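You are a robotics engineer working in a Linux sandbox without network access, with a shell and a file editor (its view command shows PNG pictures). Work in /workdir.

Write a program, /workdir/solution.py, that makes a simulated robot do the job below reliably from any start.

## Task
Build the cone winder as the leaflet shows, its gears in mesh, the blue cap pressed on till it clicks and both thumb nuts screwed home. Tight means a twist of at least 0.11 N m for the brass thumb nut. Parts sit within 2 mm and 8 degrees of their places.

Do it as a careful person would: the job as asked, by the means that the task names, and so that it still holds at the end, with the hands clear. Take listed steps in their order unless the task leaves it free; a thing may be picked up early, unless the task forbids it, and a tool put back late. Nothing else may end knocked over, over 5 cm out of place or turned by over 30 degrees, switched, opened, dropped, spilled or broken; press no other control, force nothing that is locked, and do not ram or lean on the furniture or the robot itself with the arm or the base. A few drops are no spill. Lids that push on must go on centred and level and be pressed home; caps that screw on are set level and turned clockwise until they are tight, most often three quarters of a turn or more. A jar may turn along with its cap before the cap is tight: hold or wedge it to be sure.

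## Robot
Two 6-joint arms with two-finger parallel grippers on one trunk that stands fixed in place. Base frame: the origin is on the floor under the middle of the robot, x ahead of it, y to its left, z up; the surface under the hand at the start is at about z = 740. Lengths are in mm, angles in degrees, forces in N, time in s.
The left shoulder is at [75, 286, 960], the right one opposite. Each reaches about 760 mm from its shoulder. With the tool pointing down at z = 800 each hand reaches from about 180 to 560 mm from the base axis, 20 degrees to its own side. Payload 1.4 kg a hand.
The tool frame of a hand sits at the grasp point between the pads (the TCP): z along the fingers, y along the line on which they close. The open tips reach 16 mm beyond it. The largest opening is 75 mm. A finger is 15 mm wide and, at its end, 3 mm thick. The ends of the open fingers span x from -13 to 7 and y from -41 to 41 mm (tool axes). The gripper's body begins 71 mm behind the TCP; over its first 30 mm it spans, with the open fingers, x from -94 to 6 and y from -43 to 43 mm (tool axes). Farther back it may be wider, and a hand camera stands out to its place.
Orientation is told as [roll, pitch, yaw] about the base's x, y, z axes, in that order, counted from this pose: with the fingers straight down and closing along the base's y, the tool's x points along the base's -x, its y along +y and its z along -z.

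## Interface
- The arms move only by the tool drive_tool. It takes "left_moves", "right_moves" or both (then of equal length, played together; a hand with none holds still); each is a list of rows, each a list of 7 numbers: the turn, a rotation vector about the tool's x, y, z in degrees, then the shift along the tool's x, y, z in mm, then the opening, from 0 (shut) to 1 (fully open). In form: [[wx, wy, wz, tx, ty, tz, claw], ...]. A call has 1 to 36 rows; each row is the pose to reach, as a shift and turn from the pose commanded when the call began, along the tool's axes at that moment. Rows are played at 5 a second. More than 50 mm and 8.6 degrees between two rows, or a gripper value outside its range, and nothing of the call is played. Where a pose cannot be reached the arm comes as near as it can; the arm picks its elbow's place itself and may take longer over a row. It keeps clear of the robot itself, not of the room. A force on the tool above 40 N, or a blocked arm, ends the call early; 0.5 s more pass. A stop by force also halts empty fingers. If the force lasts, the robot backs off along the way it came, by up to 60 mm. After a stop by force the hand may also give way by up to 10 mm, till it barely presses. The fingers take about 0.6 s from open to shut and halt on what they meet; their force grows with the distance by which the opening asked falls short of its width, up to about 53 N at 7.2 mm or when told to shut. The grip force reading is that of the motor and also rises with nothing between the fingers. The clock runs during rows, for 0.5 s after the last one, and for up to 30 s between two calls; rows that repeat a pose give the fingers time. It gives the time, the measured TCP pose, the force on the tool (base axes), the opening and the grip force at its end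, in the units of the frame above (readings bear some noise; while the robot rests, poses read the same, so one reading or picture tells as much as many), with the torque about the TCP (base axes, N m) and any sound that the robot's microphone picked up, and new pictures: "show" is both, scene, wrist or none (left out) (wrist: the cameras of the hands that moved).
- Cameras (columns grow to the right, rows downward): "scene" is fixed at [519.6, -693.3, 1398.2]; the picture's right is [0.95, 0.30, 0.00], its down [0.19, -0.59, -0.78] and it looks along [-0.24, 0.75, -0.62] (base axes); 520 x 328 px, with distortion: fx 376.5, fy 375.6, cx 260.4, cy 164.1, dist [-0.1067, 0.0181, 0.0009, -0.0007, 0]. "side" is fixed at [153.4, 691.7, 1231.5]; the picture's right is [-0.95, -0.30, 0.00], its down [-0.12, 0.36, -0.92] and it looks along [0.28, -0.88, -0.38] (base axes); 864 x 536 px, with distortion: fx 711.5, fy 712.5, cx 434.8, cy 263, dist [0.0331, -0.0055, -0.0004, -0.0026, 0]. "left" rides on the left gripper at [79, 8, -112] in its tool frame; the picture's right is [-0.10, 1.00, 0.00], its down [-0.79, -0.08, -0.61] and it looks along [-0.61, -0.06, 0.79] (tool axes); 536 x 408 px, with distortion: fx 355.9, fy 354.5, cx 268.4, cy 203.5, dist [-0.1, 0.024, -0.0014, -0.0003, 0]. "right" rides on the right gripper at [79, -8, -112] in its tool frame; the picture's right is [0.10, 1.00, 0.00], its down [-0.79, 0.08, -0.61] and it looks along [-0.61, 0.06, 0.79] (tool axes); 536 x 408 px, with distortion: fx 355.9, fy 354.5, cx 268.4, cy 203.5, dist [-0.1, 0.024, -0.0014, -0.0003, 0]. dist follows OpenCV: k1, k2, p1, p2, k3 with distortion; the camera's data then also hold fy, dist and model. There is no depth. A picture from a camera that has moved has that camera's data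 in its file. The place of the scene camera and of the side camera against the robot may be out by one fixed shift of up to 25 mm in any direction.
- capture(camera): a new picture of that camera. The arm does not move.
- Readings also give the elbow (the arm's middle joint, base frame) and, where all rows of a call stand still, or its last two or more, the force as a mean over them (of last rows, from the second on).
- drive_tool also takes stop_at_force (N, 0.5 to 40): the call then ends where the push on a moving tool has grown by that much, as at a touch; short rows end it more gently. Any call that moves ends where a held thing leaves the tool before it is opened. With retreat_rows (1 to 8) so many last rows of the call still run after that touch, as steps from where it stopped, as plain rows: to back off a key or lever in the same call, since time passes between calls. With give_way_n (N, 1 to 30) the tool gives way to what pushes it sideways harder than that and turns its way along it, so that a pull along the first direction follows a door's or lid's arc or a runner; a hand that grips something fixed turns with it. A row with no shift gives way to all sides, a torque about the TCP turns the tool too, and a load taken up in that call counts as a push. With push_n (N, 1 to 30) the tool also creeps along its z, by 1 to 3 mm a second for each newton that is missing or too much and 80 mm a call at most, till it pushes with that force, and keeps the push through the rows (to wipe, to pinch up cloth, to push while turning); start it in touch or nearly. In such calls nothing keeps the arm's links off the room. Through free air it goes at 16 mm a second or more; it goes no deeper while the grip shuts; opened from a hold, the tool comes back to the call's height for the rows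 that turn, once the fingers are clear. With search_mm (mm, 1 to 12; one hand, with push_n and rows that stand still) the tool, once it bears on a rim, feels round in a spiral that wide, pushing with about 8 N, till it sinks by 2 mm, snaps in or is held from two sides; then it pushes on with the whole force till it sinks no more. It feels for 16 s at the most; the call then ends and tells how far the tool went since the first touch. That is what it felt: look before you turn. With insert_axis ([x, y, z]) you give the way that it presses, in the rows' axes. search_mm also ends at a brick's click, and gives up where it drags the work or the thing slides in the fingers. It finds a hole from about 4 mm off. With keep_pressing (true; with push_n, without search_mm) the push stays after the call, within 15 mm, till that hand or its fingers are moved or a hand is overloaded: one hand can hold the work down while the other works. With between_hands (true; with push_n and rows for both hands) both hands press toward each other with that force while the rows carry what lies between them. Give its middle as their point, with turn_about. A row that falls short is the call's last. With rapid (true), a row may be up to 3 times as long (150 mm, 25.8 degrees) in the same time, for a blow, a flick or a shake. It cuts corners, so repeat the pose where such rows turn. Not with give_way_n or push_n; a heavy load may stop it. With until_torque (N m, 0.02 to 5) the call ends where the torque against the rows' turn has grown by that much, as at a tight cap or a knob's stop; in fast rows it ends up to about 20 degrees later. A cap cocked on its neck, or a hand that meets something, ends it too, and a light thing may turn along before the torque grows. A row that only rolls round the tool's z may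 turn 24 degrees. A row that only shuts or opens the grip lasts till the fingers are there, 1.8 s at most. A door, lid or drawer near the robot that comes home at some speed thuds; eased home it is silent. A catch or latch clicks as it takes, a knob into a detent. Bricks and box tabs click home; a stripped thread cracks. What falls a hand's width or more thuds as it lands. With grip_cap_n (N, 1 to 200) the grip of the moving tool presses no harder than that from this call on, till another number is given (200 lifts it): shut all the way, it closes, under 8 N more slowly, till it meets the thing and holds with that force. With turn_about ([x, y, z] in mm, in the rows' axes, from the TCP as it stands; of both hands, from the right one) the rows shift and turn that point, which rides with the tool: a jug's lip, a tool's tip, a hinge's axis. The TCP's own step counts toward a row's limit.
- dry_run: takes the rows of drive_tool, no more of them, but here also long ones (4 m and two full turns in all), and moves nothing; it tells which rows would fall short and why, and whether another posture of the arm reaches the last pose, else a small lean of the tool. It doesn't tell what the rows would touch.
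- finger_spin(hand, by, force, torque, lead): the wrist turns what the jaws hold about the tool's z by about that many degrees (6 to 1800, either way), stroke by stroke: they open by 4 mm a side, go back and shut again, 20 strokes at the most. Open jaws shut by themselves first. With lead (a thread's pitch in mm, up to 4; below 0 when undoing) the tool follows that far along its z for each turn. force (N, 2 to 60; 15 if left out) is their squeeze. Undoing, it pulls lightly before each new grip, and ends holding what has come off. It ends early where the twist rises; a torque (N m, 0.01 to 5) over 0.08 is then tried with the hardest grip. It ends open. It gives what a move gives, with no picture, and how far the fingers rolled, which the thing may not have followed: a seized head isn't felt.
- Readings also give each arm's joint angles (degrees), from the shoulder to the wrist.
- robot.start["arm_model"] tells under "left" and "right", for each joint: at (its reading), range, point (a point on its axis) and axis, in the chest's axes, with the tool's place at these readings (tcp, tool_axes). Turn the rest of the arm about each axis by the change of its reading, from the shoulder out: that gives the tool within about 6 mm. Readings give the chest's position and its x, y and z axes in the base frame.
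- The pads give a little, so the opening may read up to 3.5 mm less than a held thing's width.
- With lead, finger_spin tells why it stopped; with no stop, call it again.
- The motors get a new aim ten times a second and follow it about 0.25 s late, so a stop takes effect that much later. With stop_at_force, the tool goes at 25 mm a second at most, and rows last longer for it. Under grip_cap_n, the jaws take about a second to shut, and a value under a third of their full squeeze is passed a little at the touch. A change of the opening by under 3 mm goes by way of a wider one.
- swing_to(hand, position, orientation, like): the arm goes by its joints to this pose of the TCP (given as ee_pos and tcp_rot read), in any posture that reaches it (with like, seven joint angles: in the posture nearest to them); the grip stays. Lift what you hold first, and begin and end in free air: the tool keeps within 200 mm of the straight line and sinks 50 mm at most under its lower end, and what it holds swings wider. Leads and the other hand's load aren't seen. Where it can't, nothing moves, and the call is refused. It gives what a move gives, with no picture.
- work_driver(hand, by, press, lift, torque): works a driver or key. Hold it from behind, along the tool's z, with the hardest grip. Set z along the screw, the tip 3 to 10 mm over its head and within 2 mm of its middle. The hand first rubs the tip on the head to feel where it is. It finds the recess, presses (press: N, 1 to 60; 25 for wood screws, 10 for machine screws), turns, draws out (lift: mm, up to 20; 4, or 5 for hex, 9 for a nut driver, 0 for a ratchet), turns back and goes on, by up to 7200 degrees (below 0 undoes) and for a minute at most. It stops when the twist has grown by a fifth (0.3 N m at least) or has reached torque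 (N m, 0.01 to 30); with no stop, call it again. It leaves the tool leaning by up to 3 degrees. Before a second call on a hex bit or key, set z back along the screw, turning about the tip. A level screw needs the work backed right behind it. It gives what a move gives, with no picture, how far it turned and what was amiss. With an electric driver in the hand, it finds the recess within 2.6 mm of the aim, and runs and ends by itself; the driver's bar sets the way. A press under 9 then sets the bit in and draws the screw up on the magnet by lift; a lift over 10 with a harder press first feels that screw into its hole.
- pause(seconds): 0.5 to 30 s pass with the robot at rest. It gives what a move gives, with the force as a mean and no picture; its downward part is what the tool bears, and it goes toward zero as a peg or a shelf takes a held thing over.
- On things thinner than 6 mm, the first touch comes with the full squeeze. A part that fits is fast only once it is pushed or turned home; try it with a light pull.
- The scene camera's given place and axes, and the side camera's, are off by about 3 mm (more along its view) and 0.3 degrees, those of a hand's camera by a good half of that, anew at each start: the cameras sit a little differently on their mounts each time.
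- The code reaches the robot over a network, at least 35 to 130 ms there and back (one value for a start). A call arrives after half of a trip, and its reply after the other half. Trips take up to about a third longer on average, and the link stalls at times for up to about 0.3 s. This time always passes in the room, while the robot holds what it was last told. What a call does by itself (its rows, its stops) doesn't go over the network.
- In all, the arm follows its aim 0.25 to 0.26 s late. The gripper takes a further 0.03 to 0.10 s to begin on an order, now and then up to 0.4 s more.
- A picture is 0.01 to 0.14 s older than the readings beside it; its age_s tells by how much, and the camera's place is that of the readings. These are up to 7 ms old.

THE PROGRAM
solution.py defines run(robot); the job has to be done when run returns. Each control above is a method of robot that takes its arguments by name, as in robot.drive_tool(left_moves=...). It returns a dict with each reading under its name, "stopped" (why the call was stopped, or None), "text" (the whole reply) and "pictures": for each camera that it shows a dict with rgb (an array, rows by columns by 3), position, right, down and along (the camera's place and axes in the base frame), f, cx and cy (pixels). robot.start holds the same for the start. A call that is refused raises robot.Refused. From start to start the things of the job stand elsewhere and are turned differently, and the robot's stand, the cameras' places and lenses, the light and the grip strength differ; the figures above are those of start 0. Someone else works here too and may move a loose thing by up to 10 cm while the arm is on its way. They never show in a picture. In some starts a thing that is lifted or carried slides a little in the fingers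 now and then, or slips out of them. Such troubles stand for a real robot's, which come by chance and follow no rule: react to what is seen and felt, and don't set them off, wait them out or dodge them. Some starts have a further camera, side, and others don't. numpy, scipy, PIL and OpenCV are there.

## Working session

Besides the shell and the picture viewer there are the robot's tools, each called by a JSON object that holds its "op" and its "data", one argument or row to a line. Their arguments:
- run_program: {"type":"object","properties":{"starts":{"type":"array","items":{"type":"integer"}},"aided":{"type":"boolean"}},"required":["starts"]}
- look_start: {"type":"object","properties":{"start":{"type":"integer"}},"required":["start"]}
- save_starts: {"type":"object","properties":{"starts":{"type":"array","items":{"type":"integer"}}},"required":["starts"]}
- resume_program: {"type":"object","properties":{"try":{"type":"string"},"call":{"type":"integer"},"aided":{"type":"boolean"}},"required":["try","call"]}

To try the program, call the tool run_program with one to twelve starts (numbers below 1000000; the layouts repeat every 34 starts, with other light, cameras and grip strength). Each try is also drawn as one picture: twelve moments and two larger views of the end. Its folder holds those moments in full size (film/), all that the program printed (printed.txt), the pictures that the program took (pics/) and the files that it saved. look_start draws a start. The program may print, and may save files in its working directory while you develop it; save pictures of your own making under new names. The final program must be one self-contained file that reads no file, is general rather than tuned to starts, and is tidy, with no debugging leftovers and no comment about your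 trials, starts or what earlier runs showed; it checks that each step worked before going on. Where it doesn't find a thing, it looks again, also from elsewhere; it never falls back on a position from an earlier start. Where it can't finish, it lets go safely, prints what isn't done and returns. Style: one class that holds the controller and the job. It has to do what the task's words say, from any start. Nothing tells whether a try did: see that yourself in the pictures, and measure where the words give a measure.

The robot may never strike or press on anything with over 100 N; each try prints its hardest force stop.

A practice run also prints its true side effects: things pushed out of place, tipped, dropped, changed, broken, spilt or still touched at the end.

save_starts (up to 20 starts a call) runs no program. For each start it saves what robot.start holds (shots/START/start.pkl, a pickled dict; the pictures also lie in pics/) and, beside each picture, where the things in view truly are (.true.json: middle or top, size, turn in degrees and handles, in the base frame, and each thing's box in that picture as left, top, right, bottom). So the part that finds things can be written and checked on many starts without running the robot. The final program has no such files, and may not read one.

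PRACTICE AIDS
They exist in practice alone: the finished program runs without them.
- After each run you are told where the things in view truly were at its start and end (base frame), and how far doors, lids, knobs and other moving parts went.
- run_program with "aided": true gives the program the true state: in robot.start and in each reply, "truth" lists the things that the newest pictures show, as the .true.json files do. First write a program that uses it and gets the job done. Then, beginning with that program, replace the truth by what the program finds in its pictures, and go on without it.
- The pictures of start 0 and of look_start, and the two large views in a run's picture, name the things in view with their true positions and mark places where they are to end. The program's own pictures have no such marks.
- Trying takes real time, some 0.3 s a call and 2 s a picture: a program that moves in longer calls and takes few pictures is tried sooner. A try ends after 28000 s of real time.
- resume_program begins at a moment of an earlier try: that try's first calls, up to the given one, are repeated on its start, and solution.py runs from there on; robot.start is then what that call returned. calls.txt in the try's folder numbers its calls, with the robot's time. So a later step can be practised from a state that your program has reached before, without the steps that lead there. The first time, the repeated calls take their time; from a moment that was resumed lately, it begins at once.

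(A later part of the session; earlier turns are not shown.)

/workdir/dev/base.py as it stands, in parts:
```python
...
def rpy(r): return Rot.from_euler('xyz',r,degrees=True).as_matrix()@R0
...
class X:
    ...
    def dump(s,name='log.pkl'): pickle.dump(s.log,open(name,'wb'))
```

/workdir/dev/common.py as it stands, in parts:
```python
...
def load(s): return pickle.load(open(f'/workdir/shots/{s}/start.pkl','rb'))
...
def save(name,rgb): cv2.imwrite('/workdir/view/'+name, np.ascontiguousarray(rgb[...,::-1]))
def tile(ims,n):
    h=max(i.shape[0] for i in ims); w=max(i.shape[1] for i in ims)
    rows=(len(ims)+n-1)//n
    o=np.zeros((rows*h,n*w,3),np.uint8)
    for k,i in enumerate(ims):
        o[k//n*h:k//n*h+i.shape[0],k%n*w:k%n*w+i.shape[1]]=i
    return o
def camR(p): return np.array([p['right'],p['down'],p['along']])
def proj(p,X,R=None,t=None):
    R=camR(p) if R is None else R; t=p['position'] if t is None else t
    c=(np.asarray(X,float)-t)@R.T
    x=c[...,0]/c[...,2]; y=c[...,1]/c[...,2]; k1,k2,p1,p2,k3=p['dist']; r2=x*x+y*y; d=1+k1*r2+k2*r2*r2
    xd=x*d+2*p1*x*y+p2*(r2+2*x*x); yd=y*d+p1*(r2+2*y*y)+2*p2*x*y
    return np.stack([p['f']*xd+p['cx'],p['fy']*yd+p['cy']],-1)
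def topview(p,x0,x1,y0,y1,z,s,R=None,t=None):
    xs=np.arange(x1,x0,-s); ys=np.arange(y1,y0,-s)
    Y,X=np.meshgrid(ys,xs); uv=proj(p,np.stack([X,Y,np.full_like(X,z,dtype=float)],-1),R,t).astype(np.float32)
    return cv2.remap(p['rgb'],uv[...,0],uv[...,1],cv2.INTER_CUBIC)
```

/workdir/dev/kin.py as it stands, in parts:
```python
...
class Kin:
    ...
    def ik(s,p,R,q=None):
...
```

```bash
cd /workdir; ls runs; cat runs/004_start0/printed.txt | cut -c1-170 | sed -n '3,34p;88,95p;150,200p'
```

```text
003_start0
004_start0
go right cmd [ 400. -200.  880.] [  0. -20.  20.] got [401.9, -199.2, 886.1] [-0.2, -20.8, 19.9] F [0.0, 1.2, 1.7] gap 74.9 t 4.8 None
f0 right cmd [ 401. -200.  880.] [  0. -20.  20.] got [401.9, -199.3, 884.4] [-0.1, -20.6, 19.9] F [-0.6, 0.5, 1.2] gap 74.9 t 5.6 None
f0 right cmd [ 402. -200.  880.] [  0. -20.  20.] got [401.8, -199.6, 883.3] [-0.1, -20.4, 20.0] F [-1.5, -0.5, 0.5] gap 74.9 t 6.4 None
f0 right cmd [ 403. -200.  880.] [  0. -20.  20.] got [401.9, -199.7, 882.3] [-0.1, -20.2, 20.0] F [-1.3, -0.3, -0.5] gap 74.9 t 7.2 None
f0 right cmd [ 404. -200.  880.] [  0. -20.  20.] got [401.5, -199.9, 881.4] [-0.1, -20.1, 20.0] F [-1.5, -0.4, 0.0] gap 74.9 t 8.0 None
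f0 right cmd [ 405. -200.  880.] [  0. -20.  20.] got [402.2, -199.7, 880.2] [-0.1, -19.9, 19.9] F [-2.6, -0.9, -0.1] gap 74.9 t 8.8 None
f0 right cmd [ 406. -200.  880.] [  0. -20.  20.] got [403.8, -199.4, 880.1] [-0.1, -20.0, 19.9] F [-1.5, -0.2, -0.4] gap 74.9 t 9.6 None
f0 right cmd [ 407. -200.  880.] [  0. -20.  20.] got [403.9, -199.4, 880.2] [-0.1, -20.0, 19.9] F [-2.2, 0.2, 0.1] gap 74.9 t 10.4 None
f0 right cmd [ 408. -200.  880.] [  0. -20.  20.] got [405.5, -199.9, 880.5] [-0.1, -20.1, 19.9] F [-2.0, -0.6, -0.4] gap 74.9 t 11.2 None
f0 right cmd [ 407. -200.  880.] [  0. -20.  20.] got [405.5, -199.9, 880.6] [-0.1, -20.1, 19.9] F [-2.6, -0.6, -0.7] gap 74.9 t 12.0 None
f0 right cmd [ 406. -200.  880.] [  0. -20.  20.] got [405.6, -199.9, 880.6] [-0.2, -20.1, 20.0] F [-2.3, 0.1, 0.2] gap 74.9 t 12.8 None
f0 right cmd [ 405. -200.  880.] [  0. -20.  20.] got [405.5, -199.8, 880.7] [-0.2, -20.1, 20.0] F [-0.3, 0.6, 0.1] gap 74.9 t 13.6 None
f0 right cmd [ 404. -200.  880.] [  0. -20.  20.] got [405.5, -199.8, 880.7] [-0.2, -20.1, 20.0] F [1.2, 0.1, 0.8] gap 74.9 t 14.4 None
f0 right cmd [ 403. -200.  880.] [  0. -20.  20.] got [404.4, -199.6, 880.1] [-0.2, -20.0, 20.0] F [1.9, -0.2, -0.2] gap 74.9 t 15.2 None
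f0 right cmd [ 402. -200.  880.] [  0. -20.  20.] got [403.3, -200.3, 879.2] [-0.1, -19.8, 20.0] F [2.1, 1.7, -0.5] gap 74.9 t 16.0 None
f0 right cmd [ 401. -200.  880.] [  0. -20.  20.] got [401.5, -200.1, 878.3] [-0.1, -19.6, 20.1] F [2.1, 0.5, 0.1] gap 74.9 t 16.8 None
f0 right cmd [ 400. -200.  880.] [  0. -20.  20.] got [400.6, -201.1, 878.3] [-0.1, -19.5, 20.0] F [3.5, 1.6, -0.2] gap 74.9 t 17.6 None
f0 right cmd [ 399. -200.  880.] [  0. -20.  20.] got [399.6, -200.6, 878.3] [-0.1, -19.5, 20.1] F [1.8, 1.6, -0.5] gap 74.9 t 18.4 None
f0 right cmd [ 398. -200.  880.] [  0. -20.  20.] got [398.5, -200.6, 878.4] [-0.1, -19.5, 20.1] F [1.8, -0.8, 0.5] gap 74.9 t 19.2 None
f0 right cmd [ 397. -200.  880.] [  0. -20.  20.] got [397.8, -200.7, 878.3] [-0.1, -19.5, 20.1] F [2.3, 1.0, -0.7] gap 74.9 t 20.0 None
f0 right cmd [ 396. -200.  880.] [  0. -20.  20.] got [396.9, -201.1, 878.1] [-0.1, -19.5, 20.1] F [2.2, 0.8, -1.4] gap 74.9 t 20.8 None
f0 right cmd [ 395. -200.  880.] [  0. -20.  20.] got [395.6, -201.4, 878.0] [-0.1, -19.5, 20.1] F [2.3, 0.3, 0.2] gap 74.9 t 21.6 None
f0 right cmd [ 394. -200.  880.] [  0. -20.  20.] got [395.5, -201.4, 877.9] [-0.1, -19.5, 20.1] F [3.3, 0.6, -0.2] gap 74.9 t 22.4 None
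f0 right cmd [ 395. -200.  880.] [  0. -20.  20.] got [395.5, -201.4, 877.9] [-0.1, -19.5, 20.1] F [1.6, 0.0, 0.5] gap 74.9 t 23.2 None
f0 right cmd [ 396. -200.  880.] [  0. -20.  20.] got [395.5, -201.4, 877.9] [-0.1, -19.5, 20.1] F [1.1, 0.2, -0.5] gap 74.9 t 24.0 None
f0 right cmd [ 397. -200.  880.] [  0. -20.  20.] got [395.5, -201.3, 877.8] [-0.1, -19.5, 20.1] F [0.9, 0.0, -0.1] gap 74.9 t 24.8 None
f0 right cmd [ 398. -200.  880.] [  0. -20.  20.] got [395.7, -201.8, 877.8] [-0.1, -19.5, 20.1] F [-0.5, 0.5, 0.1] gap 74.9 t 25.6 None
f0 right cmd [ 399. -200.  880.] [  0. -20.  20.] got [395.6, -201.4, 877.7] [-0.1, -19.5, 20.1] F [-1.3, -1.0, -1.1] gap 74.9 t 26.4 None
f0 right cmd [ 400. -200.  880.] [  0. -20.  20.] got [395.8, -201.9, 877.8] [-0.1, -19.5, 20.0] F [-0.1, -0.2, -0.5] gap 74.9 t 27.2 None
f1 right cmd [ 400. -199.  880.] [  0. -20.  20.] got [396.2, -201.4, 878.1] [-0.1, -19.6, 20.1] F [-2.0, -0.4, -1.4] gap 74.9 t 28.0 None
f1 right cmd [ 400. -198.  880.] [  0. -20.  20.] got [397.3, -200.3, 879.2] [-0.1, -19.8, 20.2] F [-2.4, -0.7, 0.2] gap 74.9 t 28.8 None
f1 right cmd [ 400. -197.  880.] [  0. -20.  20.] got [397.7, -199.2, 879.5] [-0.1, -19.8, 20.2] F [-1.9, -0.5, -0.3] gap 74.9 t 29.6 None
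hold right cmd [ 400. -200.  880.] [  0. -20.  20.] got [400.7, -201.0, 878.4] [-0.1, -20.2, 20.2] F [-0.5, -0.7, -0.9] gap 74.9 t 74.7 None
hold right cmd [ 400. -200.  880.] [  0. -20.  20.] got [400.8, -201.0, 878.5] [-0.1, -20.2, 20.2] F [-0.2, -1.1, 0.3] gap 74.9 t 77.5 None
hold right cmd [ 400. -200.  880.] [  0. -20.  20.] got [400.9, -200.9, 878.6] [-0.1, -20.2, 20.2] F [-1.0, -0.4, -0.3] gap 74.9 t 80.3 None
r0 right cmd [ 400. -200.  880.] [  0.5 -20.   20. ] got [400.5, -200.2, 878.9] [0.1, -20.3, 20.2] F [-0.1, -0.3, -0.7] gap 74.9 t 81.1 None
r0 right cmd [ 400. -200.  880.] [  1. -20.  20.] got [400.5, -199.9, 878.9] [0.7, -20.3, 20.0] F [-0.9, -0.2, 0.0] gap 74.9 t 81.9 None
r0 right cmd [ 400. -200.  880.] [  1.5 -20.   20. ] got [398.6, -199.9, 878.7] [1.0, -19.9, 20.2] F [-1.0, 0.7, -0.9] gap 74.9 t 82.7 None
r0 right cmd [ 400. -200.  880.] [  2. -20.  20.] got [398.9, -200.0, 878.9] [1.5, -19.9, 20.3] F [-2.7, -0.9, -0.8] gap 74.9 t 83.5 None
r0 right cmd [ 400. -200.  880.] [  2.5 -20.   20. ] got [399.0, -200.1, 879.1] [2.0, -20.0, 20.0] F [-2.2, 0.6, -1.6] gap 74.9 t 84.2 None
r2 right cmd [ 400. -200.  880.] [  0. -20.  20.] got [398.9, -201.0, 880.8] [-0.1, -20.1, 19.7] F [-2.1, -1.2, -1.3] gap 74.9 t 128.4 None
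view right cmd [400. -30. 900.] [0. 0. 0.] got [401.7, -31.0, 901.0] [0.2, -0.9, 0.1] F [-2.7, -2.5, -1.0] gap 74.9 t 130.2 None
view right cmd [400. -30. 900.] [ 0.  0. 30.] got [402.3, -30.9, 903.4] [-0.3, -0.4, 29.4] F [0.1, -0.8, -0.1] gap 74.9 t 132.0 None
view right cmd [420. -60. 900.] [  0. -10.  45.] got [419.6, -59.0, 895.4] [-0.2, -9.4, 44.7] F [3.0, 3.0, 1.1] gap 74.9 t 133.4 None
view right cmd [440. -40. 900.] [  0. -20.   0.] got [439.9, -41.3, 895.9] [-0.3, -19.3, 0.3] F [1.3, 0.1, 1.0] gap 74.9 t 135.7 None
view right cmd [460. -20. 900.] [  0. -15. -20.] got [458.2, -19.6, 904.3] [0.5, -14.9, -19.7] F [-5.3, -4.4, -2.4] gap 74.9 t 137.1 None
view right cmd [460. -20. 900.] [  0. -10.  20.] got [460.5, -18.6, 904.0] [-0.3, -10.5, 19.9] F [0.6, 1.0, -0.1] gap 74.9 t 139.1 None
view right cmd [490. -20. 900.] [  0. -20.  30.] got [488.8, -19.0, 895.6] [-0.3, -19.0, 30.0] F [0.1, 0.3, -1.0] gap 74.9 t 140.6 None
view right cmd [520. -20. 900.] [ -0. -25.  30.] got [518.3, -20.7, 899.7] [0.0, -24.7, 30.0] F [-2.6, -1.2, -0.8] gap 74.9 t 141.6 None
view right cmd [ 450. -100.  900.] [  0. -10.  60.] got [452.9, -98.4, 895.1] [0.0, -9.7, 59.9] F [2.0, 2.8, 0.6] gap 74.9 t 143.4 None
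view right cmd [ 440. -120.  900.] [ 0. -5. 80.] got [442.9, -117.0, 895.2] [0.5, -5.2, 79.7] F [2.6, 1.4, 0.5] gap 74.9 t 144.8 None
view right cmd [ 430. -110.  830.] [ -0. -10.  10.] got [429.8, -108.8, 828.3] [0.1, -9.5, 10.6] F [1.8, 2.0, 0.4] gap 74.9 t 147.8 None
view right cmd [ 420. -110.  800.] [ -0. -15.  10.] got [424.1, -107.9, 801.3] [0.8, -15.0, 10.1] F [2.8, 0.5, 1.8] gap 74.9 t 148.8 None
view right cmd [400. -60. 820.] [  0. -25.   0.] got [400.5, -60.4, 817.8] [-0.3, -24.4, 0.4] F [2.5, 0.4, -0.7] gap 74.9 t 150.2 None
view right cmd [400. -20. 800.] [  0. -25.   0.] got [400.2, -21.0, 802.6] [0.4, -25.2, 0.1] F [-2.1, -2.4, 0.4] gap 74.9 t 151.4 None
view right cmd [400. -20. 830.] [  0. -35.  30.] got [399.8, -18.6, 827.1] [-0.4, -34.6, 29.9] F [2.3, 2.2, -1.0] gap 74.9 t 153.2 None
view right cmd [380. -80. 850.] [  0. -40.  20.] got [379.0, -77.7, 848.4] [0.0, -39.3, 20.9] F [2.9, 1.3, -1.0] gap 74.9 t 154.4 None
view right cmd [380. -80. 950.] [  0. -10.  20.] got [378.1, -80.4, 950.8] [-0.3, -10.4, 20.5] F [-3.3, -2.1, -1.4] gap 74.9 t 156.2 None
go right cmd [ 280. -330.  980.] [0. 0. 0.] got [283.7, -331.2, 981.4] [-0.3, -0.3, 0.2] F [1.5, 0.2, 1.3] gap 74.9 t 158.4 None
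go left cmd [380.  80. 950.] [0. 0. 0.] got [379.0, 82.7, 949.2] [-0.2, -0.3, -0.1] F [-3.7, 2.7, -2.5] gap 74.7 t 160.6 None
view left cmd [400.  30. 900.] [0. 0. 0.] got [397.5, 33.9, 900.8] [0.0, 0.2, -0.1] F [-2.9, 2.6, -0.6] gap 74.7 t 162.0 None
view left cmd [400.  30. 900.] [  0.   0. -30.] got [400.5, 31.2, 902.7] [-0.1, -0.4, -29.3] F [-6.0, 4.7, -1.7] gap 74.7 t 163.8 None
view left cmd [420.  20. 900.] [  0. -10. -45.] got [422.1, 22.5, 895.9] [0.2, -9.4, -44.4] F [4.0, -2.0, 1.4] gap 74.7 t 165.2 None
view left cmd [440.   0. 900.] [  0. -20.   0.] got [439.4, 3.0, 895.7] [0.4, -19.0, -0.6] F [1.8, -1.2, 0.2] gap 74.7 t 167.4 None
view left cmd [460.   0. 900.] [  0. -20.  20.] got [456.2, -2.4, 902.8] [-0.5, -19.8, 19.3] F [-4.7, 3.4, -1.7] gap 74.7 t 168.8 None
view left cmd [460.   0. 900.] [  0. -15. -20.] got [459.9, -0.3, 903.9] [0.4, -15.5, -19.9] F [0.2, -0.6, 1.2] gap 74.7 t 171.0 None
view left cmd [490.   0. 900.] [  0. -25. -30.] got [489.4, -0.1, 893.3] [0.4, -24.3, -29.9] F [0.8, -0.1, 0.6] gap 74.7 t 172.4 None
view left cmd [440.  50. 860.] [  0.  -5. -70.] got [444.6, 49.2, 868.0] [1.1, -6.2, -69.3] F [1.9, -2.0, 0.6] gap 74.7 t 174.6 None
view left cmd [420.  30. 830.] [  0. -10. -10.] got [419.2, 32.2, 824.7] [0.0, -8.9, -10.1] F [2.9, -2.3, -0.3] gap 74.7 t 177.2 None
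view left cmd [400.  20. 800.] [  0. -25. -20.] got [399.6, 21.5, 795.0] [-0.6, -24.0, -19.3] F [2.8, -2.7, -1.2] gap 74.7 t 178.6 None
view left cmd [400. -20. 830.] [  0. -35. -30.] got [400.6, -17.9, 823.2] [-0.2, -33.7, -29.1] F [2.2, -2.4, -1.4] gap 74.7 t 180.0 None
view left cmd [380.  80. 950.] [  0. -10. -20.] got [377.5, 82.5, 948.2] [0.4, -9.5, -20.4] F [-1.9, 0.4, -2.2] gap 74.7 t 181.8 None
```

```bash
cd /workdir/dev; python3 -c "
from kin import *
d=load(0); K=Kin(d,'right')
L=pickle.load(open('../runs/004_start0/log.pkl','rb'))
np.set_printoptions(suppress=True,linewidth=200,precision=2)
q0=None;q=None
for i,(t,c,r) in enumerate(L[1:125]):
    qc=K.ik(*c['right'],q); q=K.ik(np.array(r['right_ee_pos']),rpy(r['right_tcp_rot']),qc)
    if q0 is None and i==1: q0=qc
    if i>0 and (i<30 or 57<i<89): print(t,qc-q0,qc-q)
for i,(t,c,r) in enumerate(L[149:166]):
    qc=K.ik(*c['right'],q); q=K.ik(np.array(r['right_ee_pos']),rpy(r['right_tcp_rot']),qc)
    print(t,qc-q0,qc-q); q0=qc
ims=[list(r['pictures'].values())[0]['rgb'][::-1,::-1] for t,c,r in L if r['pictures']]
save('a.png',tile(ims[8:17],3))
"
```

```text
go [0. 0. 0. 0. 0. 0.] [-0.12  0.73  0.44 -0.35 -0.23 -0.22]
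f0 [-0.05  0.2  -0.25  0.05 -0.02 -0.04] [-0.11  0.63  0.18 -0.2  -0.13 -0.21]
f0 [-0.09  0.39 -0.49  0.11 -0.03 -0.09] [-0.11  0.61 -0.03 -0.17 -0.11 -0.11]
f0 [-0.14  0.59 -0.74  0.16 -0.05 -0.13] [-0.14  0.55 -0.17 -0.17 -0.14 -0.14]
f0 [-0.19  0.78 -0.99  0.21 -0.06 -0.18] [-0.18  0.68 -0.54 -0.03 -0.15 -0.17]
f0 [-0.23  0.98 -1.24  0.27 -0.08 -0.22] [-0.23  0.47 -0.54 -0.02 -0.22 -0.31]
f0 [-0.28  1.17 -1.49  0.32 -0.1  -0.26] [-0.25  0.41 -0.5   0.1  -0.22 -0.33]
f0 [-0.32  1.37 -1.74  0.38 -0.11 -0.31] [-0.29  0.59 -0.71  0.13 -0.23 -0.37]
f0 [-0.37  1.56 -1.99  0.44 -0.13 -0.35] [-0.18  0.61 -0.68  0.18 -0.19 -0.26]
f0 [-0.33  1.37 -1.74  0.38 -0.11 -0.31] [-0.13  0.42 -0.41  0.1  -0.17 -0.22]
f0 [-0.28  1.17 -1.49  0.32 -0.1  -0.26] [-0.13  0.21 -0.14  0.05 -0.24 -0.12]
f0 [-0.23  0.98 -1.24  0.27 -0.08 -0.22] [-0.1   0.04  0.1  -0.03 -0.23 -0.1 ]
f0 [-0.19  0.78 -0.99  0.21 -0.06 -0.18] [-0.06 -0.16  0.35 -0.08 -0.21 -0.06]
f0 [-0.14  0.59 -0.74  0.16 -0.05 -0.13] [-0.1  -0.28  0.37 -0.08 -0.23 -0.09]
f0 [-0.09  0.39 -0.49  0.1  -0.03 -0.09] [ 0.05 -0.46  0.42 -0.16 -0.09  0.06]
f0 [-0.05  0.2  -0.25  0.05 -0.02 -0.04] [-0.02 -0.55  0.34 -0.19 -0.1   0.09]
f0 [-0.  0. -0.  0. -0. -0.] [ 0.14 -0.59  0.41 -0.32 -0.08  0.14]
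f0 [ 0.05 -0.2   0.25 -0.05  0.02  0.04] [ 0.06 -0.62  0.45 -0.32 -0.07  0.17]
f0 [ 0.1  -0.39  0.49 -0.1   0.03  0.09] [ 0.06 -0.59  0.43 -0.34 -0.08  0.16]
f0 [ 0.14 -0.59  0.73 -0.15  0.05  0.13] [ 0.09 -0.65  0.49 -0.33 -0.07  0.19]
f0 [ 0.19 -0.78  0.98 -0.2   0.07  0.18] [ 0.16 -0.67  0.45 -0.28 -0.04  0.26]
f0 [ 0.24 -0.98  1.22 -0.25  0.08  0.23] [ 0.2  -0.6   0.34 -0.24 -0.03  0.29]
f0 [ 0.29 -1.17  1.46 -0.3   0.1   0.27] [ 0.24 -0.79  0.55 -0.26 -0.01  0.33]
f0 [ 0.24 -0.98  1.22 -0.25  0.08  0.23] [ 0.19 -0.59  0.3  -0.21 -0.03  0.29]
f0 [ 0.19 -0.78  0.98 -0.2   0.07  0.18] [ 0.14 -0.39  0.06 -0.16 -0.05  0.24]
f0 [ 0.14 -0.59  0.73 -0.15  0.05  0.13] [ 0.08 -0.21 -0.19 -0.09 -0.07  0.18]
f0 [ 0.1  -0.39  0.49 -0.1   0.03  0.09] [ 0.12 -0.03 -0.42 -0.05 -0.06  0.22]
f0 [ 0.05 -0.2   0.25 -0.05  0.02  0.04] [ 0.    0.15 -0.68  0.03 -0.1   0.11]
f0 [-0.  0. -0.  0. -0. -0.] [ 0.04  0.35 -0.89  0.05 -0.12  0.05]
f2 [ 0.   -0.08 -0.14  0.22  0.    0.  ] [ 0.16  0.12 -0.39  0.28 -0.08  0.34]
f2 [ 0.   -0.17 -0.28  0.45 -0.   -0.  ] [ 0.16 -0.04 -0.47  0.51 -0.08  0.34]
f2 [ 0.   -0.25 -0.42  0.67  0.   -0.  ] [ 0.25 -0.1  -0.61  0.61  0.05  0.43]
f2 [ 0.   -0.33 -0.57  0.9  -0.   -0.  ] [ 0.2  -0.17 -0.68  0.65  0.02  0.38]
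f2 [-0.   -0.41 -0.71  1.12 -0.   -0.  ] [ 0.15 -0.31 -0.7   0.51 -0.02  0.34]
f2 [-0.   -0.49 -0.86  1.34 -0.   -0.  ] [ 0.15 -0.38 -0.83  0.71 -0.02  0.34]
f2 [-0.   -0.57 -1.    1.57 -0.   -0.  ] [ 0.14 -0.38 -1.01  0.79 -0.02  0.34]
f2 [-0.   -0.64 -1.15  1.79 -0.   -0.  ] [ 0.19 -0.47 -0.93  0.7  -0.01  0.38]
f2 [-0.   -0.57 -1.    1.57 -0.   -0.  ] [ 0.2  -0.41 -0.74  0.45 -0.01  0.39]
f2 [-0.   -0.49 -0.86  1.34 -0.   -0.  ] [ 0.2  -0.33 -0.6   0.22 -0.01  0.39]
f2 [-0.   -0.41 -0.71  1.12 -0.   -0.  ] [ 0.2  -0.27 -0.43 -0.01 -0.01  0.39]
f2 [-0.   -0.33 -0.57  0.9  -0.   -0.  ] [ 0.2  -0.2  -0.3  -0.21 -0.01  0.39]
f2 [-0.   -0.25 -0.42  0.67 -0.   -0.  ] [ 0.2  -0.1  -0.19 -0.31 -0.    0.39]
f2 [-0.   -0.17 -0.28  0.45 -0.   -0.  ] [ 0.23 -0.   -0.05 -0.35  0.02  0.41]
f2 [-0.   -0.08 -0.14  0.22 -0.   -0.  ] [ 0.21  0.06  0.08 -0.34  0.03  0.39]
f2 [-0. -0.  0.  0. -0.  0.] [ 0.23  0.17  0.18 -0.35  0.05  0.41]
f2 [-0.    0.08  0.14 -0.22 -0.   -0.  ] [ 0.24  0.26  0.27 -0.34  0.06  0.41]
f2 [ 0.    0.17  0.28 -0.45 -0.   -0.  ] [ 0.19  0.3   0.43 -0.43 -0.05  0.36]
f2 [ 0.    0.26  0.42 -0.67 -0.   -0.  ] [ 0.21  0.41  0.43 -0.33 -0.03  0.37]
f2 [ 0.    0.34  0.55 -0.9  -0.   -0.  ] [ 0.14  0.48  0.54 -0.42 -0.04  0.31]
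f2 [ 0.    0.43  0.69 -1.12 -0.   -0.  ] [ 0.1   0.51  0.5  -0.41 -0.06  0.27]
f2 [ 0.    0.52  0.83 -1.34 -0.   -0.  ] [ 0.15  0.6   0.39 -0.39 -0.04  0.32]
f2 [ 0.    0.43  0.69 -1.12  0.   -0.  ] [ 0.19  0.4   0.22 -0.11 -0.03  0.36]
f2 [ 0.    0.34  0.55 -0.9  -0.   -0.  ] [ 0.2   0.3   0.12  0.08 -0.03  0.36]
f2 [ 0.    0.26  0.42 -0.67 -0.   -0.  ] [ 0.19  0.23 -0.05  0.33 -0.03  0.36]
f2 [ 0.    0.17  0.28 -0.45 -0.   -0.  ] [ 0.12  0.14 -0.19  0.56 -0.06  0.29]
f2 [ 0.    0.08  0.14 -0.22 -0.   -0.  ] [ 0.08  0.08 -0.3   0.62 -0.08  0.25]
f2 [ 0.  0. -0.  0. -0. -0.] [ 0.17 -0.04 -0.41  0.64  0.04  0.35]
hold [ 0.  0. -0.  0. -0. -0.] [ 0.16 -0.05 -0.36  0.61  0.04  0.34]
hold [ 0. -0.  0.  0.  0. -0.] [ 0.17 -0.07 -0.32  0.58  0.04  0.34]
hold [ 0. -0.  0.  0.  0. -0.] [ 0.16 -0.08 -0.28  0.56  0.04  0.33]
r2 [-0.  0. -0.  0. -0. -0.] [ 0.05  0.42 -0.36  0.04 -0.18 -0.24]
view [ 18.88  35.13 -58.65  43.48   1.29  38.65] [ 0.09  0.89 -1.2   1.16 -0.35  0.19]
view [  2.56   2.95  -5.31   2.36  -0.   -27.44] [ 0.19  0.01  0.83 -0.48 -0.35 -0.41]
view [ -3.62 -13.15  21.91 -18.58  -1.89 -18.46] [-0.24 -0.79  0.24  0.01 -0.4  -0.51]
view [ 1.45 -1.86  3.51 -8.33 13.35 44.62] [ 0.2  -0.65  0.21 -0.23  0.28  0.34]
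view [ -0.46  14.73 -26.03  19.08   0.79  20.27] [-0.03  0.93 -0.72  0.2   0.42  0.34]
view [ -0.48   5.72 -10.41   3.73  -9.74 -39.75] [-0.24 -0.08  1.09 -0.61 -0.47 -0.31]
view [ -1.4   -7.39  14.4  -17.3   -1.42 -11.38] [-0.25 -1.3   1.51 -1.22 -0.33 -0.26]
view [-1.76  1.54 -1.76 -4.8  -0.49 -1.7 ] [-0.03  0.21 -0.37 -0.14 -0.01 -0.03]
view [ -3.26 -11.36  17.93   9.9   -5.86 -32.73] [-0.06 -1.28  1.02  0.02 -0.18 -0.14]
view [  0.33  -1.39   2.59   4.21   1.34 -19.95] [ 0.03 -1.46  1.35 -0.14  0.45 -0.25]
view [ -1.87  -0.01  16.2  -22.66   6.76  67.78] [-0.08 -0.63  0.65 -0.45  0.32  0.49]
view [  1.24  -2.74  12.45 -14.43   1.71   0.9 ] [ 0.32 -0.53  1.23 -0.43  0.87  0.42]
view [ 9.93 -5.8   5.63 -5.75 10.46 17.81] [ 0.17 -0.67  0.65 -0.52  0.29  0.38]
view [ 4.34  7.24 -6.91  0.83  1.46  4.25] [ 0.19  0.7  -0.61  0.41  0.28  0.41]
view [ -1.19 -11.23  14.93 -19.13 -10.22 -30.35] [-0.33 -0.75  0.58 -0.33 -0.57 -0.41]
view [ -3.12 -14.06  16.76  -6.82   5.1    4.83] [-0.14 -0.55  0.63 -0.65  0.64  0.48]
```

View /workdir/view/a.png

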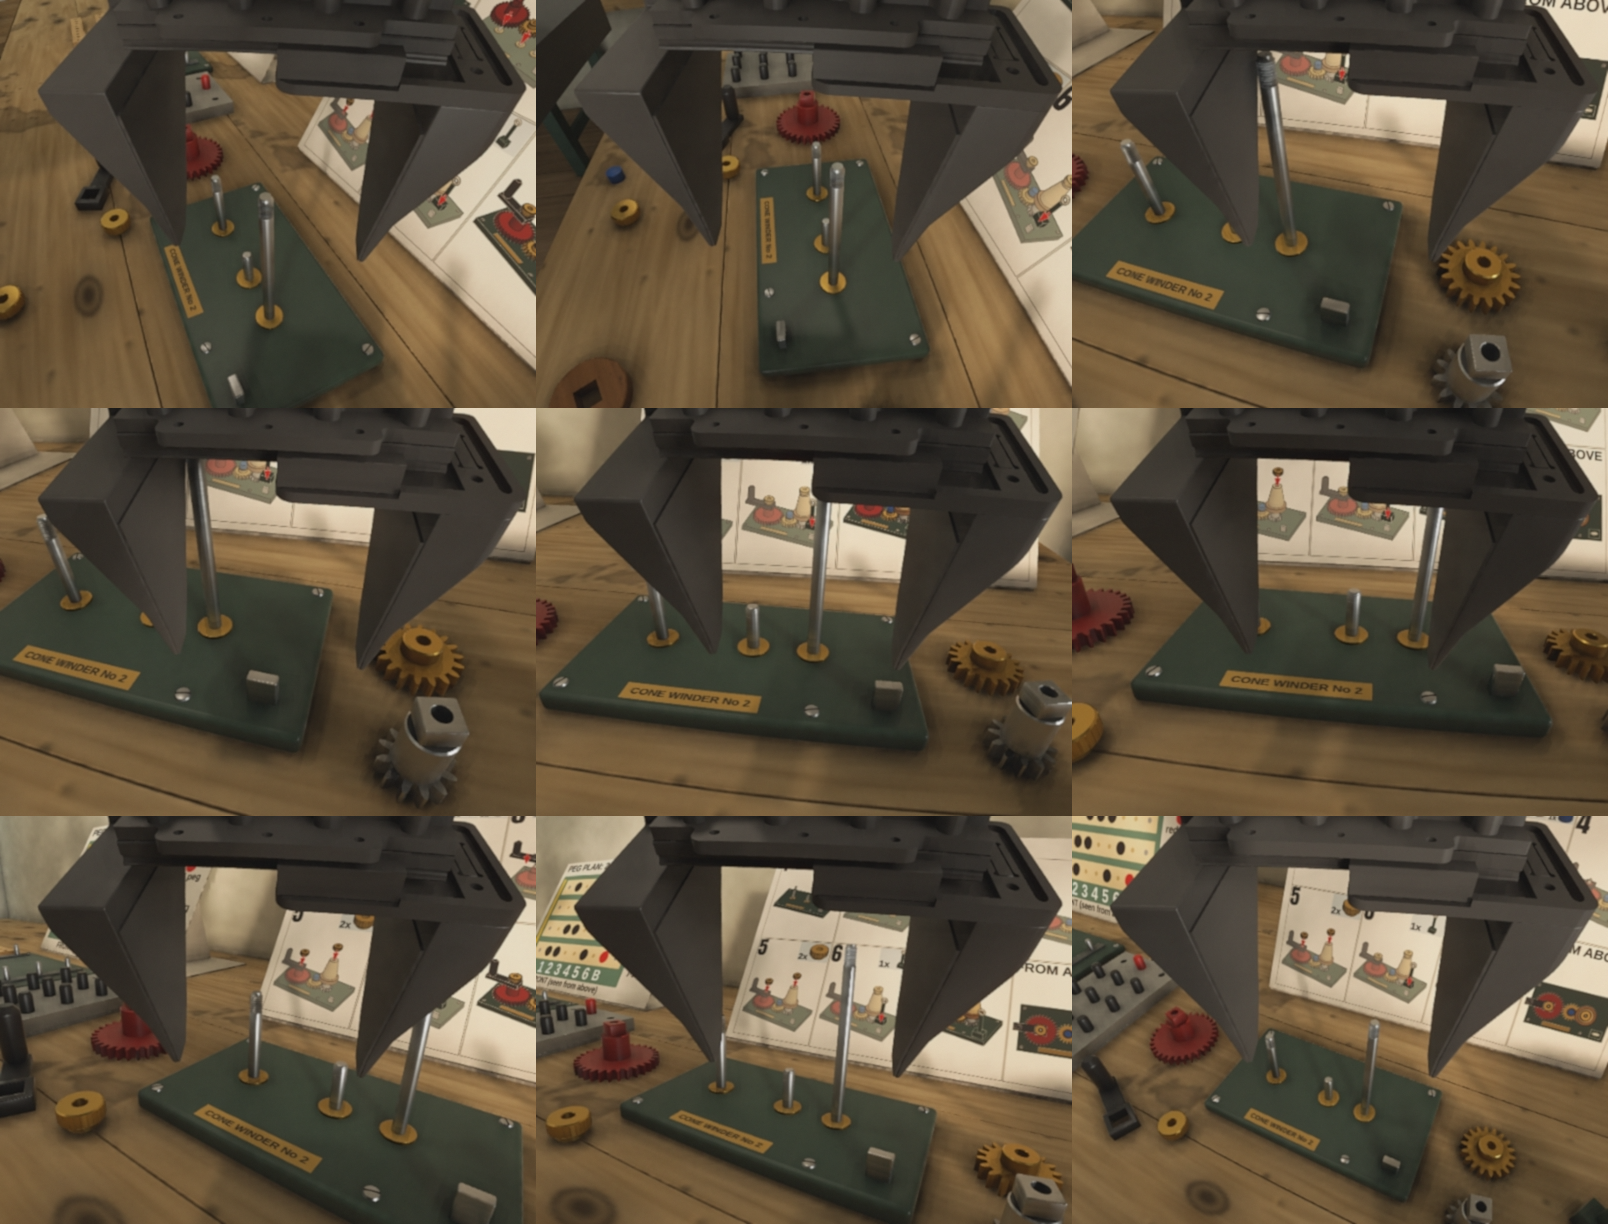

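```bash
cd /workdir/dev; python3 -c "
from kin import *
L=pickle.load(open('../runs/004_start0/log.pkl','rb'))
P=[list(r['pictures'].values())[0] for t,c,r in L if r['pictures']]
ims=[]
for p in (P[0],P[6],P[17],load(0)['pictures']['side']):
    s=0.4
    im=topview(p,370,540,-170,130,752,s)
    for x in range(380,540,20): cv2.line(im,(0,int((540-x)/s)),(10,int((540-x)/s)),(255,255,255)); cv2.putText(im,str(x),(10,int((540-x)/s)+4),0,0.4,(255,255,255))
    for y in range(-160,130,20): cv2.line(im,(int((130-y)/s),0),(int((130-y)/s),10),(255,255,255)); cv2.putText(im,str(y),(int((130-y)/s)-10,22),0,0.4,(255,255,255))
    ims.append(im)
save('a.png',tile(ims,2))
"
```

```text
(no output)
```

View /workdir/view/a.png

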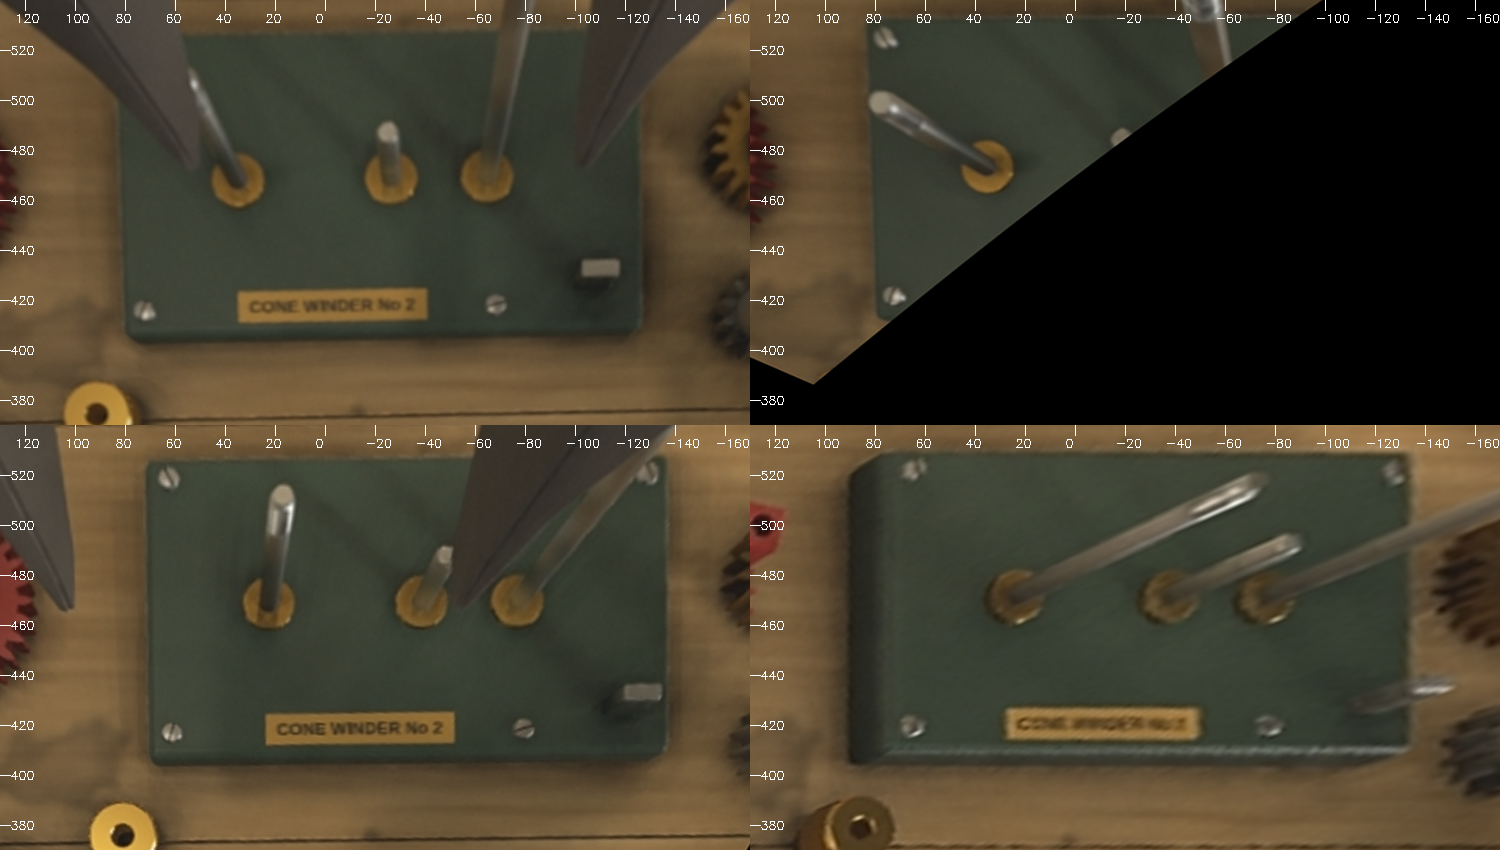

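```bash
cd /workdir/dev; cat > ba.py <<'E'
from kin import *
from scipy.optimize import least_squares
from scipy.ndimage import map_coordinates
np.set_printoptions(suppress=True,linewidth=200,precision=2)
G0=dict(y1=53.5,y2=-7.5,y3=-45.5,x2=0.,wr=10.,wz=1.,lx0=-57.,lx1=-45.,ly0=-20.,ly1=56.,px=60.,py0=-103.5,py1=103.5,sx=51.,sy0=-95.,sy1=95.,sym=-48.,sr=4.,sz=.7,
        h1=56.,h2=27.,h3=112.,r=4.,tx=-44.,ty=-85.,tw=7.5,td=3.2,th=14.,pz=-1.,pzb=-12.)
def line(a,b,out,step=3.,trim=1.5):
    a=np.array(a,float);b=np.array(b,float);n=step
    s=np.linspace(0,1,n)[:,None]; T=(b-a)/np.linalg.norm(b-a); a=a+T*trim; b=b-T*trim
    return a+(b-a)*s,np.tile(T,(n,1)),np.tile(np.array(out,float),(n,1))
def circ(c,r,n):
    a=np.arange(n)*2*np.pi/n; N=np.c_[np.cos(a),np.sin(a),0*a]
    return np.array(c)+r*N,np.c_[-N[:,1],N[:,0],0*a],N
def model(g,cam):
    E=[]
    for (a,b,o) in (((g['lx0'],g['ly0']),(g['lx0'],g['ly1']),(-1,0)),((g['lx1'],g['ly0']),(g['lx1'],g['ly1']),(1,0))): E.append(line((*a,0),(*b,0),(*o,0),20)+('brass',))
    for y,o in ((g['ly0'],-1),(g['ly1'],1)): E.append(line((g['lx0'],y,0),(g['lx1'],y,0),(0,o,0),5)+('brass',))
    sh=((0,g['y1'],g['h1']),(g['x2'],g['y2'],g['h2']),(0,g['y3'],g['h3']))
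    for x,y,h in sh:
        E.append(circ((x,y,g['wz']),g['wr'],24)+('brass',))
        d=cam[:2]-(x,y); d/=np.linalg.norm(d); n=np.array([-d[1],d[0],0])
        for s in (-1,1): E.append(line(np.r_[x,y,8]+s*g['r']*n,np.r_[x,y,h-3]+s*g['r']*n,s*n,int(G0['h1']//6 if y>20 else 4 if y>-20 else 18))+('any',))
        E.append(line(np.r_[np.array([x,y])-3*d,h]-2*n,np.r_[np.array([x,y])-3*d,h]+2*n,(0,0,1),3,1.)+('any',))
    for x,y in ((-g['sx'],g['sy1']),(g['sx'],g['sy1']),(g['sx'],g['sy0']),(-g['sx'],g['sym'])): E.append(circ((x,y,g['sz']),g['sr'],12)+('screw',))
    E.append(line((g['px'],g['py0'],g['pz']),(g['px'],g['py1'],g['pz']),(1,0,0),30,5)+('plate',))
    E.append(line((-g['px'],g['py0'],g['pzb']),(-g['px'],g['py1'],g['pzb']),(-1,0,0),30,5)+('plate',))
    for y,o in ((g['py0'],-1),(g['py1'],1)):
        z=g['pzb'] if o*(cam[1]-y)>0 else g['pz']
        E.append(line((-g['px'],y,z),(g['px'],y,z),(0,o,0),18,5)+('plate',))
    x,y,w,d,h=g['tx'],g['ty'],g['tw'],g['td'],g['th']
    for s in (-1,1):
        E.append(line((x+s*d,y-w,h),(x+s*d,y+w,h),(s,0,0),5)+('any',)); E.append(line((x-d,y+s*w,h),(x+d,y+s*w,h),(0,s,0),2)+('any',))
    X=np.vstack([e[0] for e in E]);T=np.vstack([e[1] for e in E]);N=np.vstack([e[2] for e in E]);k=np.concatenate([[e[3]]*len(e[0]) for e in E])
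    return X,T,N,k
def gmask(h):
    m=np.zeros((408,536),np.uint8)
    P=np.array([(100,0),(30,90),(55,130),(135,210),(176,256),(194,235),(194,60),(270,60),(270,95),(366,108),(350,265),(366,270),(415,195),(490,140),(535,95),(500,0)])
    P=np.array([535,407])-P
    if h=='left': P[:,0]=535-P[:,0]+4
    cv2.fillPoly(m,[P],1); return cv2.dilate(m,np.ones((9,9),np.uint8))
def measure(p,h,g,R,t,rng):
    X,T,N,k=model(g,t)
    uv=proj(p,X,R,t); tg=proj(p,X+.1*T,R,t)-uv; tg/=np.linalg.norm(tg,axis=1)[:,None]; n=np.c_[-tg[:,1],tg[:,0]]
    n*=np.sign(((proj(p,X+.1*N,R,t)-uv)*n).sum(1))[:,None]
    ok=(uv[:,0]>4)&(uv[:,0]<531)&(uv[:,1]>4)&(uv[:,1]<403)&((X-t)@R[2]>20)
    ok[ok]=gmask(h)[uv[ok,1].astype(int),uv[ok,0].astype(int)]==0
    for y,hh in ((g['y1'],g['h1']),(g['y2'],g['h2']),(g['y3'],g['h3'])):
        D=t-X; s=np.clip(((np.array([0,y])-X[:,:2])*D[:,:2]).sum(1)/(D[:,:2]**2).sum(1),0,1); Q=X+D*s[:,None]
        own=np.hypot(X[:,0],X[:,1]-y)<5
        ok&=own|~((np.hypot(Q[:,0],Q[:,1]-y)<5.5)&(Q[:,2]<hh))
    s=np.arange(-rng-1,rng+1.01,.25); img=cv2.GaussianBlur(p['rgb'].astype(np.float32),(0,0),.7)
    prof=0
    for a in (-1,0,1):
        S=(uv[:,None]+n[:,None]*s[None,:,None]+a*tg[:,None]).astype(np.float32)
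        prof=prof+cv2.remap(img,S[...,0],S[...,1],cv2.INTER_CUBIC)/3
    d=(prof[:,8:]-prof[:,:-8])/2; s=s[4:-4]
    sc=np.where((k=='brass')[:,None],-d[...,0],np.where((k=='plate')[:,None],2*(d[...,0]-.8*d[...,1]),np.where((k=='screw')[:,None],-d.mean(-1),np.linalg.norm(d,axis=-1)/1.7)))
    j=np.argmax(sc*np.exp(-.5*(s/rng)**2*(rng>3)),1); i=np.arange(len(X))
    ok&=(j>0)&(j<len(s)-1)&(sc[i,j]>2.5); j=np.clip(j,1,len(s)-2)
    a,b,c=sc[i,j-1],sc[i,j],sc[i,j+1]; off=s[j]+.25*np.clip(.5*(a-c)/np.minimum(a-2*b+c,-1e-6),-1,1)
    w=np.where(k=='brass',1,np.where(k=='screw',.5,.4))*ok
    return uv+n*off[:,None],n,w
def pose(v,R,t): return R@cv2.Rodrigues(np.radians(v[:3]))[0].T, t+v[3:]
def res(p,g,R,t,m,t0):
    X=model(g,t0)[0]; return np.nan_to_num(((proj(p,X,R,t)-m[0])*m[1]).sum(1)*m[2])
def draw(p,g,R,t,m=None,z=2):
    im=cv2.resize(p['rgb'],None,fx=z,fy=z,interpolation=cv2.INTER_CUBIC)
    for i,u in enumerate(proj(p,model(g,t)[0],R,t)):
        if np.abs(u).max()<2000: cv2.circle(im,tuple(np.int32(np.round((u+.5)*z-.5))),1,(0,255,255) if m is None or m[2][i]>0 else (255,0,0),-1)
    return im[::-1,::-1]
if __name__=='__main__':
    L=pickle.load(open('../runs/004_start0/log.pkl','rb'))
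    V=[(list(r['pictures'])[0],list(r['pictures'].values())[0],r) for t,c,r in L if r['pictures']]
    O=np.array([470,-30,752.]); g=dict(G0); poses=[]
    for h,p,r in V:
        R=camR(p); u,_,vt=np.linalg.svd(R); R=u@vt; t=p['position']-O+(0,-10*(h=='right'),0)
        for rng in (16,12,8,5,3,3):
            m=measure(p,h,g,R,t,rng); t0=t
            v=least_squares(lambda v:np.r_[res(p,g,*pose(v,R,t),m,t0),v[:3]*1,v[3:]*.2],np.zeros(6),loss='cauchy',f_scale=rng/4).x
            R,t=pose(v,R,t)
        poses.append((R,t))
    free=[k for k in g if k not in ('y1','y3','lx0','pzb')]+['lx0']
    for it in range(3):
        M=[measure(p,h,g,*poses[i],4 if it==0 else 2.5) for i,(h,p,r) in enumerate(V)]
        def f(x):
            gg=dict(g); gg.update(zip(free,x[:len(free)]))
            return np.concatenate([res(V[i][1],gg,*pose(x[len(free)+6*i:][:6],*poses[i]),M[i],poses[i][1]) for i in range(len(V))]+[.01*x[len(free):]])
        from scipy.sparse import lil_matrix
        x0=np.r_[[g[k] for k in free],np.zeros(6*len(V))]; n=len(M[0][2]); S=lil_matrix((n*len(V)+6*len(V),len(x0)))
        S[:n*len(V),:len(free)]=1
        for i in range(len(V)): S[n*i:n*i+n,len(free)+6*i:len(free)+6*i+6]=1
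        for i in range(6*len(V)): S[n*len(V)+i,len(free)+i]=1
        x=least_squares(f,x0,loss='cauchy',f_scale=.4,jac_sparsity=S,max_nfev=12,x_scale='jac').x
        g.update(zip(free,x[:len(free)])); poses=[pose(x[len(free)+6*i:][:6],*poses[i]) for i in range(len(V))]
        print({k:round(float(v),2) for k,v in g.items()})
    for i,(h,p,r) in enumerate(V):
        R,t=poses[i]; m=measure(p,h,g,R,t,2.5); e=res(p,g,R,t,m,t)[m[2]>0]
        D=R.T@camR(p); tcp=t+O+D@(np.array(r[h+'_ee_pos'])-p['position'])
        print(i,h,(m[2]>0).sum(),'%.2f'%np.median(np.abs(e)),np.degrees(cv2.Rodrigues(D)[0].ravel()),t+O-p['position'],tcp-r[h+'_ee_pos'])
    pickle.dump((g,poses),open('ba.pkl','wb'))
    save('a.png',tile([draw(V[i][1],g,*poses[i],measure(V[i][1],V[i][0],g,*poses[i],2.5))[200:,100:900] for i in (9,12,14,25)],2))
E
time python3 ba.py
```

```text
{'y1': 53.5, 'y2': -7.21, 'y3': -45.5, 'x2': 0.03, 'wr': 10.25, 'wz': 1.12, 'lx0': -56.84, 'lx1': -44.35, 'ly0': -20.31, 'ly1': 55.74, 'px': 60.62, 'py0': -105.43, 'py1': 102.94, 'sx': 51.42, 'sy0': -96.31, 'sy1': 93.93, 'sym': -48.17, 'sr': 3.69, 'sz': 0.33, 'h1': 56.98, 'h2': 28.0, 'h3': 112.35, 'r': 3.86, 'tx': -43.5, 'ty': -86.24, 'tw': 6.94, 'td': 3.0, 'th': 14.37, 'pz': -1.51, 'pzb': -12.0}
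{'y1': 53.5, 'y2': -7.28, 'y3': -45.5, 'x2': 0.01, 'wr': 10.25, 'wz': 1.27, 'lx0': -56.73, 'lx1': -44.24, 'ly0': -20.5, 'ly1': 55.59, 'px': 60.68, 'py0': -105.88, 'py1': 102.86, 'sx': 51.36, 'sy0': -96.76, 'sy1': 93.65, 'sym': -48.28, 'sr': 3.74, 'sz': 0.38, 'h1': 57.05, 'h2': 28.24, 'h3': 112.52, 'r': 3.88, 'tx': -43.36, 'ty': -86.34, 'tw': 6.9, 'td': 3.06, 'th': 14.42, 'pz': -1.59, 'pzb': -12.0}
{'y1': 53.5, 'y2': -7.32, 'y3': -45.5, 'x2': -0.0, 'wr': 10.26, 'wz': 1.36, 'lx0': -56.66, 'lx1': -44.17, 'ly0': -20.55, 'ly1': 55.43, 'px': 60.66, 'py0': -105.99, 'py1': 102.77, 'sx': 51.36, 'sy0': -96.97, 'sy1': 93.46, 'sym': -48.32, 'sr': 3.75, 'sz': 0.46, 'h1': 57.16, 'h2': 28.51, 'h3': 112.67, 'r': 3.89, 'tx': -43.27, 'ty': -86.4, 'tw': 6.94, 'td': 3.07, 'th': 14.47, 'pz': -1.54, 'pzb': -12.0}
0 right 257 0.14 [-0.55 -0.49 -1.3 ] [-1.9  -4.99  0.83] [-0.79 -7.91  1.46]
1 right 261 0.26 [ 0.95 -2.19 -0.73] [ -7.78 -15.22  -9.42] [ -3.   -14.28  -5.99]
2 right 230 0.21 [-1.26 -0.79 -1.09] [-8.19 -4.6   0.22] [-5.48 -7.99 -0.46]
3 right 183 0.28 [ 1.38 -0.54  0.65] [ -1.23 -17.63  -8.41] [ -0.61 -14.43  -7.11]
4 right 180 0.26 [ 1.51 -0.38  0.25] [ -2.68 -15.36  -1.14] [ -1.97 -12.62  -1.14]
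5 right 201 0.30 [-0.45  1.3  -0.69] [ 1.91 -7.14  4.45] [ 0.21 -8.98  2.11]
6 right 91 0.16 [ 0.74 -0.63  0.28] [ -3.56 -12.71  -5.54] [ -3.01 -11.22  -3.7 ]
7 right 41 0.16 [-1.04  2.85 -0.31] [ 8.07 -5.84  5.97] [ 4.86 -7.66 -0.1 ]
8 right 231 0.22 [-0.56  0.34 -0.79] [-3.26 -9.3   5.23] [ -2.64 -10.85   4.13]
9 right 247 0.18 [-0.4   2.32 -1.08] [  6.92 -12.21   7.4 ] [  4.36 -13.06   6.5 ]
10 right 196 0.28 [ 1.9  -1.64  0.37] [ -2.11 -13.35 -10.83] [ 0.44 -9.57 -7.17]
11 right 165 0.39 [ 1.93 -1.44  0.65] [  3.8  -14.82 -12.44] [  5.6  -10.78  -8.8 ]
12 right 253 0.20 [-0.19  1.3  -0.73] [ 2.   -9.61 -0.68] [  0.49 -11.35  -3.38]
13 right 211 0.22 [ 0.17  1.05 -0.  ] [  3.87 -12.92  -1.91] [  2.61 -12.73  -4.09]
14 right 246 0.17 [0.17 0.35 0.88] [  3.49 -15.14  -9.26] [  2.1  -13.33  -9.7 ]
15 right 267 0.21 [-0.11  1.33  0.4 ] [  0.5  -11.8   -4.59] [ -0.77 -11.03  -7.49]
16 right 285 0.20 [ 1.06 -1.33  0.06] [ -9.   -14.38 -11.5 ] [ -6.86 -12.55  -8.6 ]
17 left 250 0.18 [ 0.94 -1.58 -0.06] [-6.42 -3.15 -1.98] [-3.33 -1.38  0.11]
18 left 244 0.16 [-0.16 -1.34 -0.38] [-3.83  3.02 -2.52] [-1.51  2.27 -0.82]
19 left 279 0.24 [ 1.06 -0.1  -0.11] [0.3  1.17 3.25] [0.35 2.88 2.05]
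20 left 201 0.20 [ 1.41 -0.75 -0.25] [-3.54 -2.06 -3.69] [-2.52 -0.55 -2.42]
21 left 155 0.18 [ 1.51 -0.91 -0.02] [-4.75 -6.43 -6.23] [-3.5  -4.41 -3.69]
22 left 195 0.29 [ 0.95  0.28 -1.04] [1.65 0.15 0.91] [ 0.44 -0.14 -0.27]
23 left 131 0.27 [3.55 2.   0.22] [ 2.87 -4.98 16.36] [ 0.52 -0.01  9.1 ]
24 left 245 0.23 [ 1.55  0.61 -0.22] [ 5.44 -0.17  8.81] [3.98 2.58 6.23]
25 left 225 0.17 [ 1.1  -0.34 -0.14] [-0.99 -0.01  0.05] [-0.46  1.67  0.15]
26 left 200 0.14 [ 0.55  0.08 -0.88] [ 2.19  5.62 -3.36] [ 1.36  4.66 -3.97]
27 left 279 0.17 [ 1.47 -0.11 -0.31] [ 0.64  3.01 -2.95] [ 0.36  3.75 -4.51]
28 left 244 0.11 [ 0.92 -0.79 -0.6 ] [-7.56 -1.89  1.81] [-6.62 -1.23  2.4 ]
real	0m42.274s
user	0m45.051s
sys	0m0.475s
```

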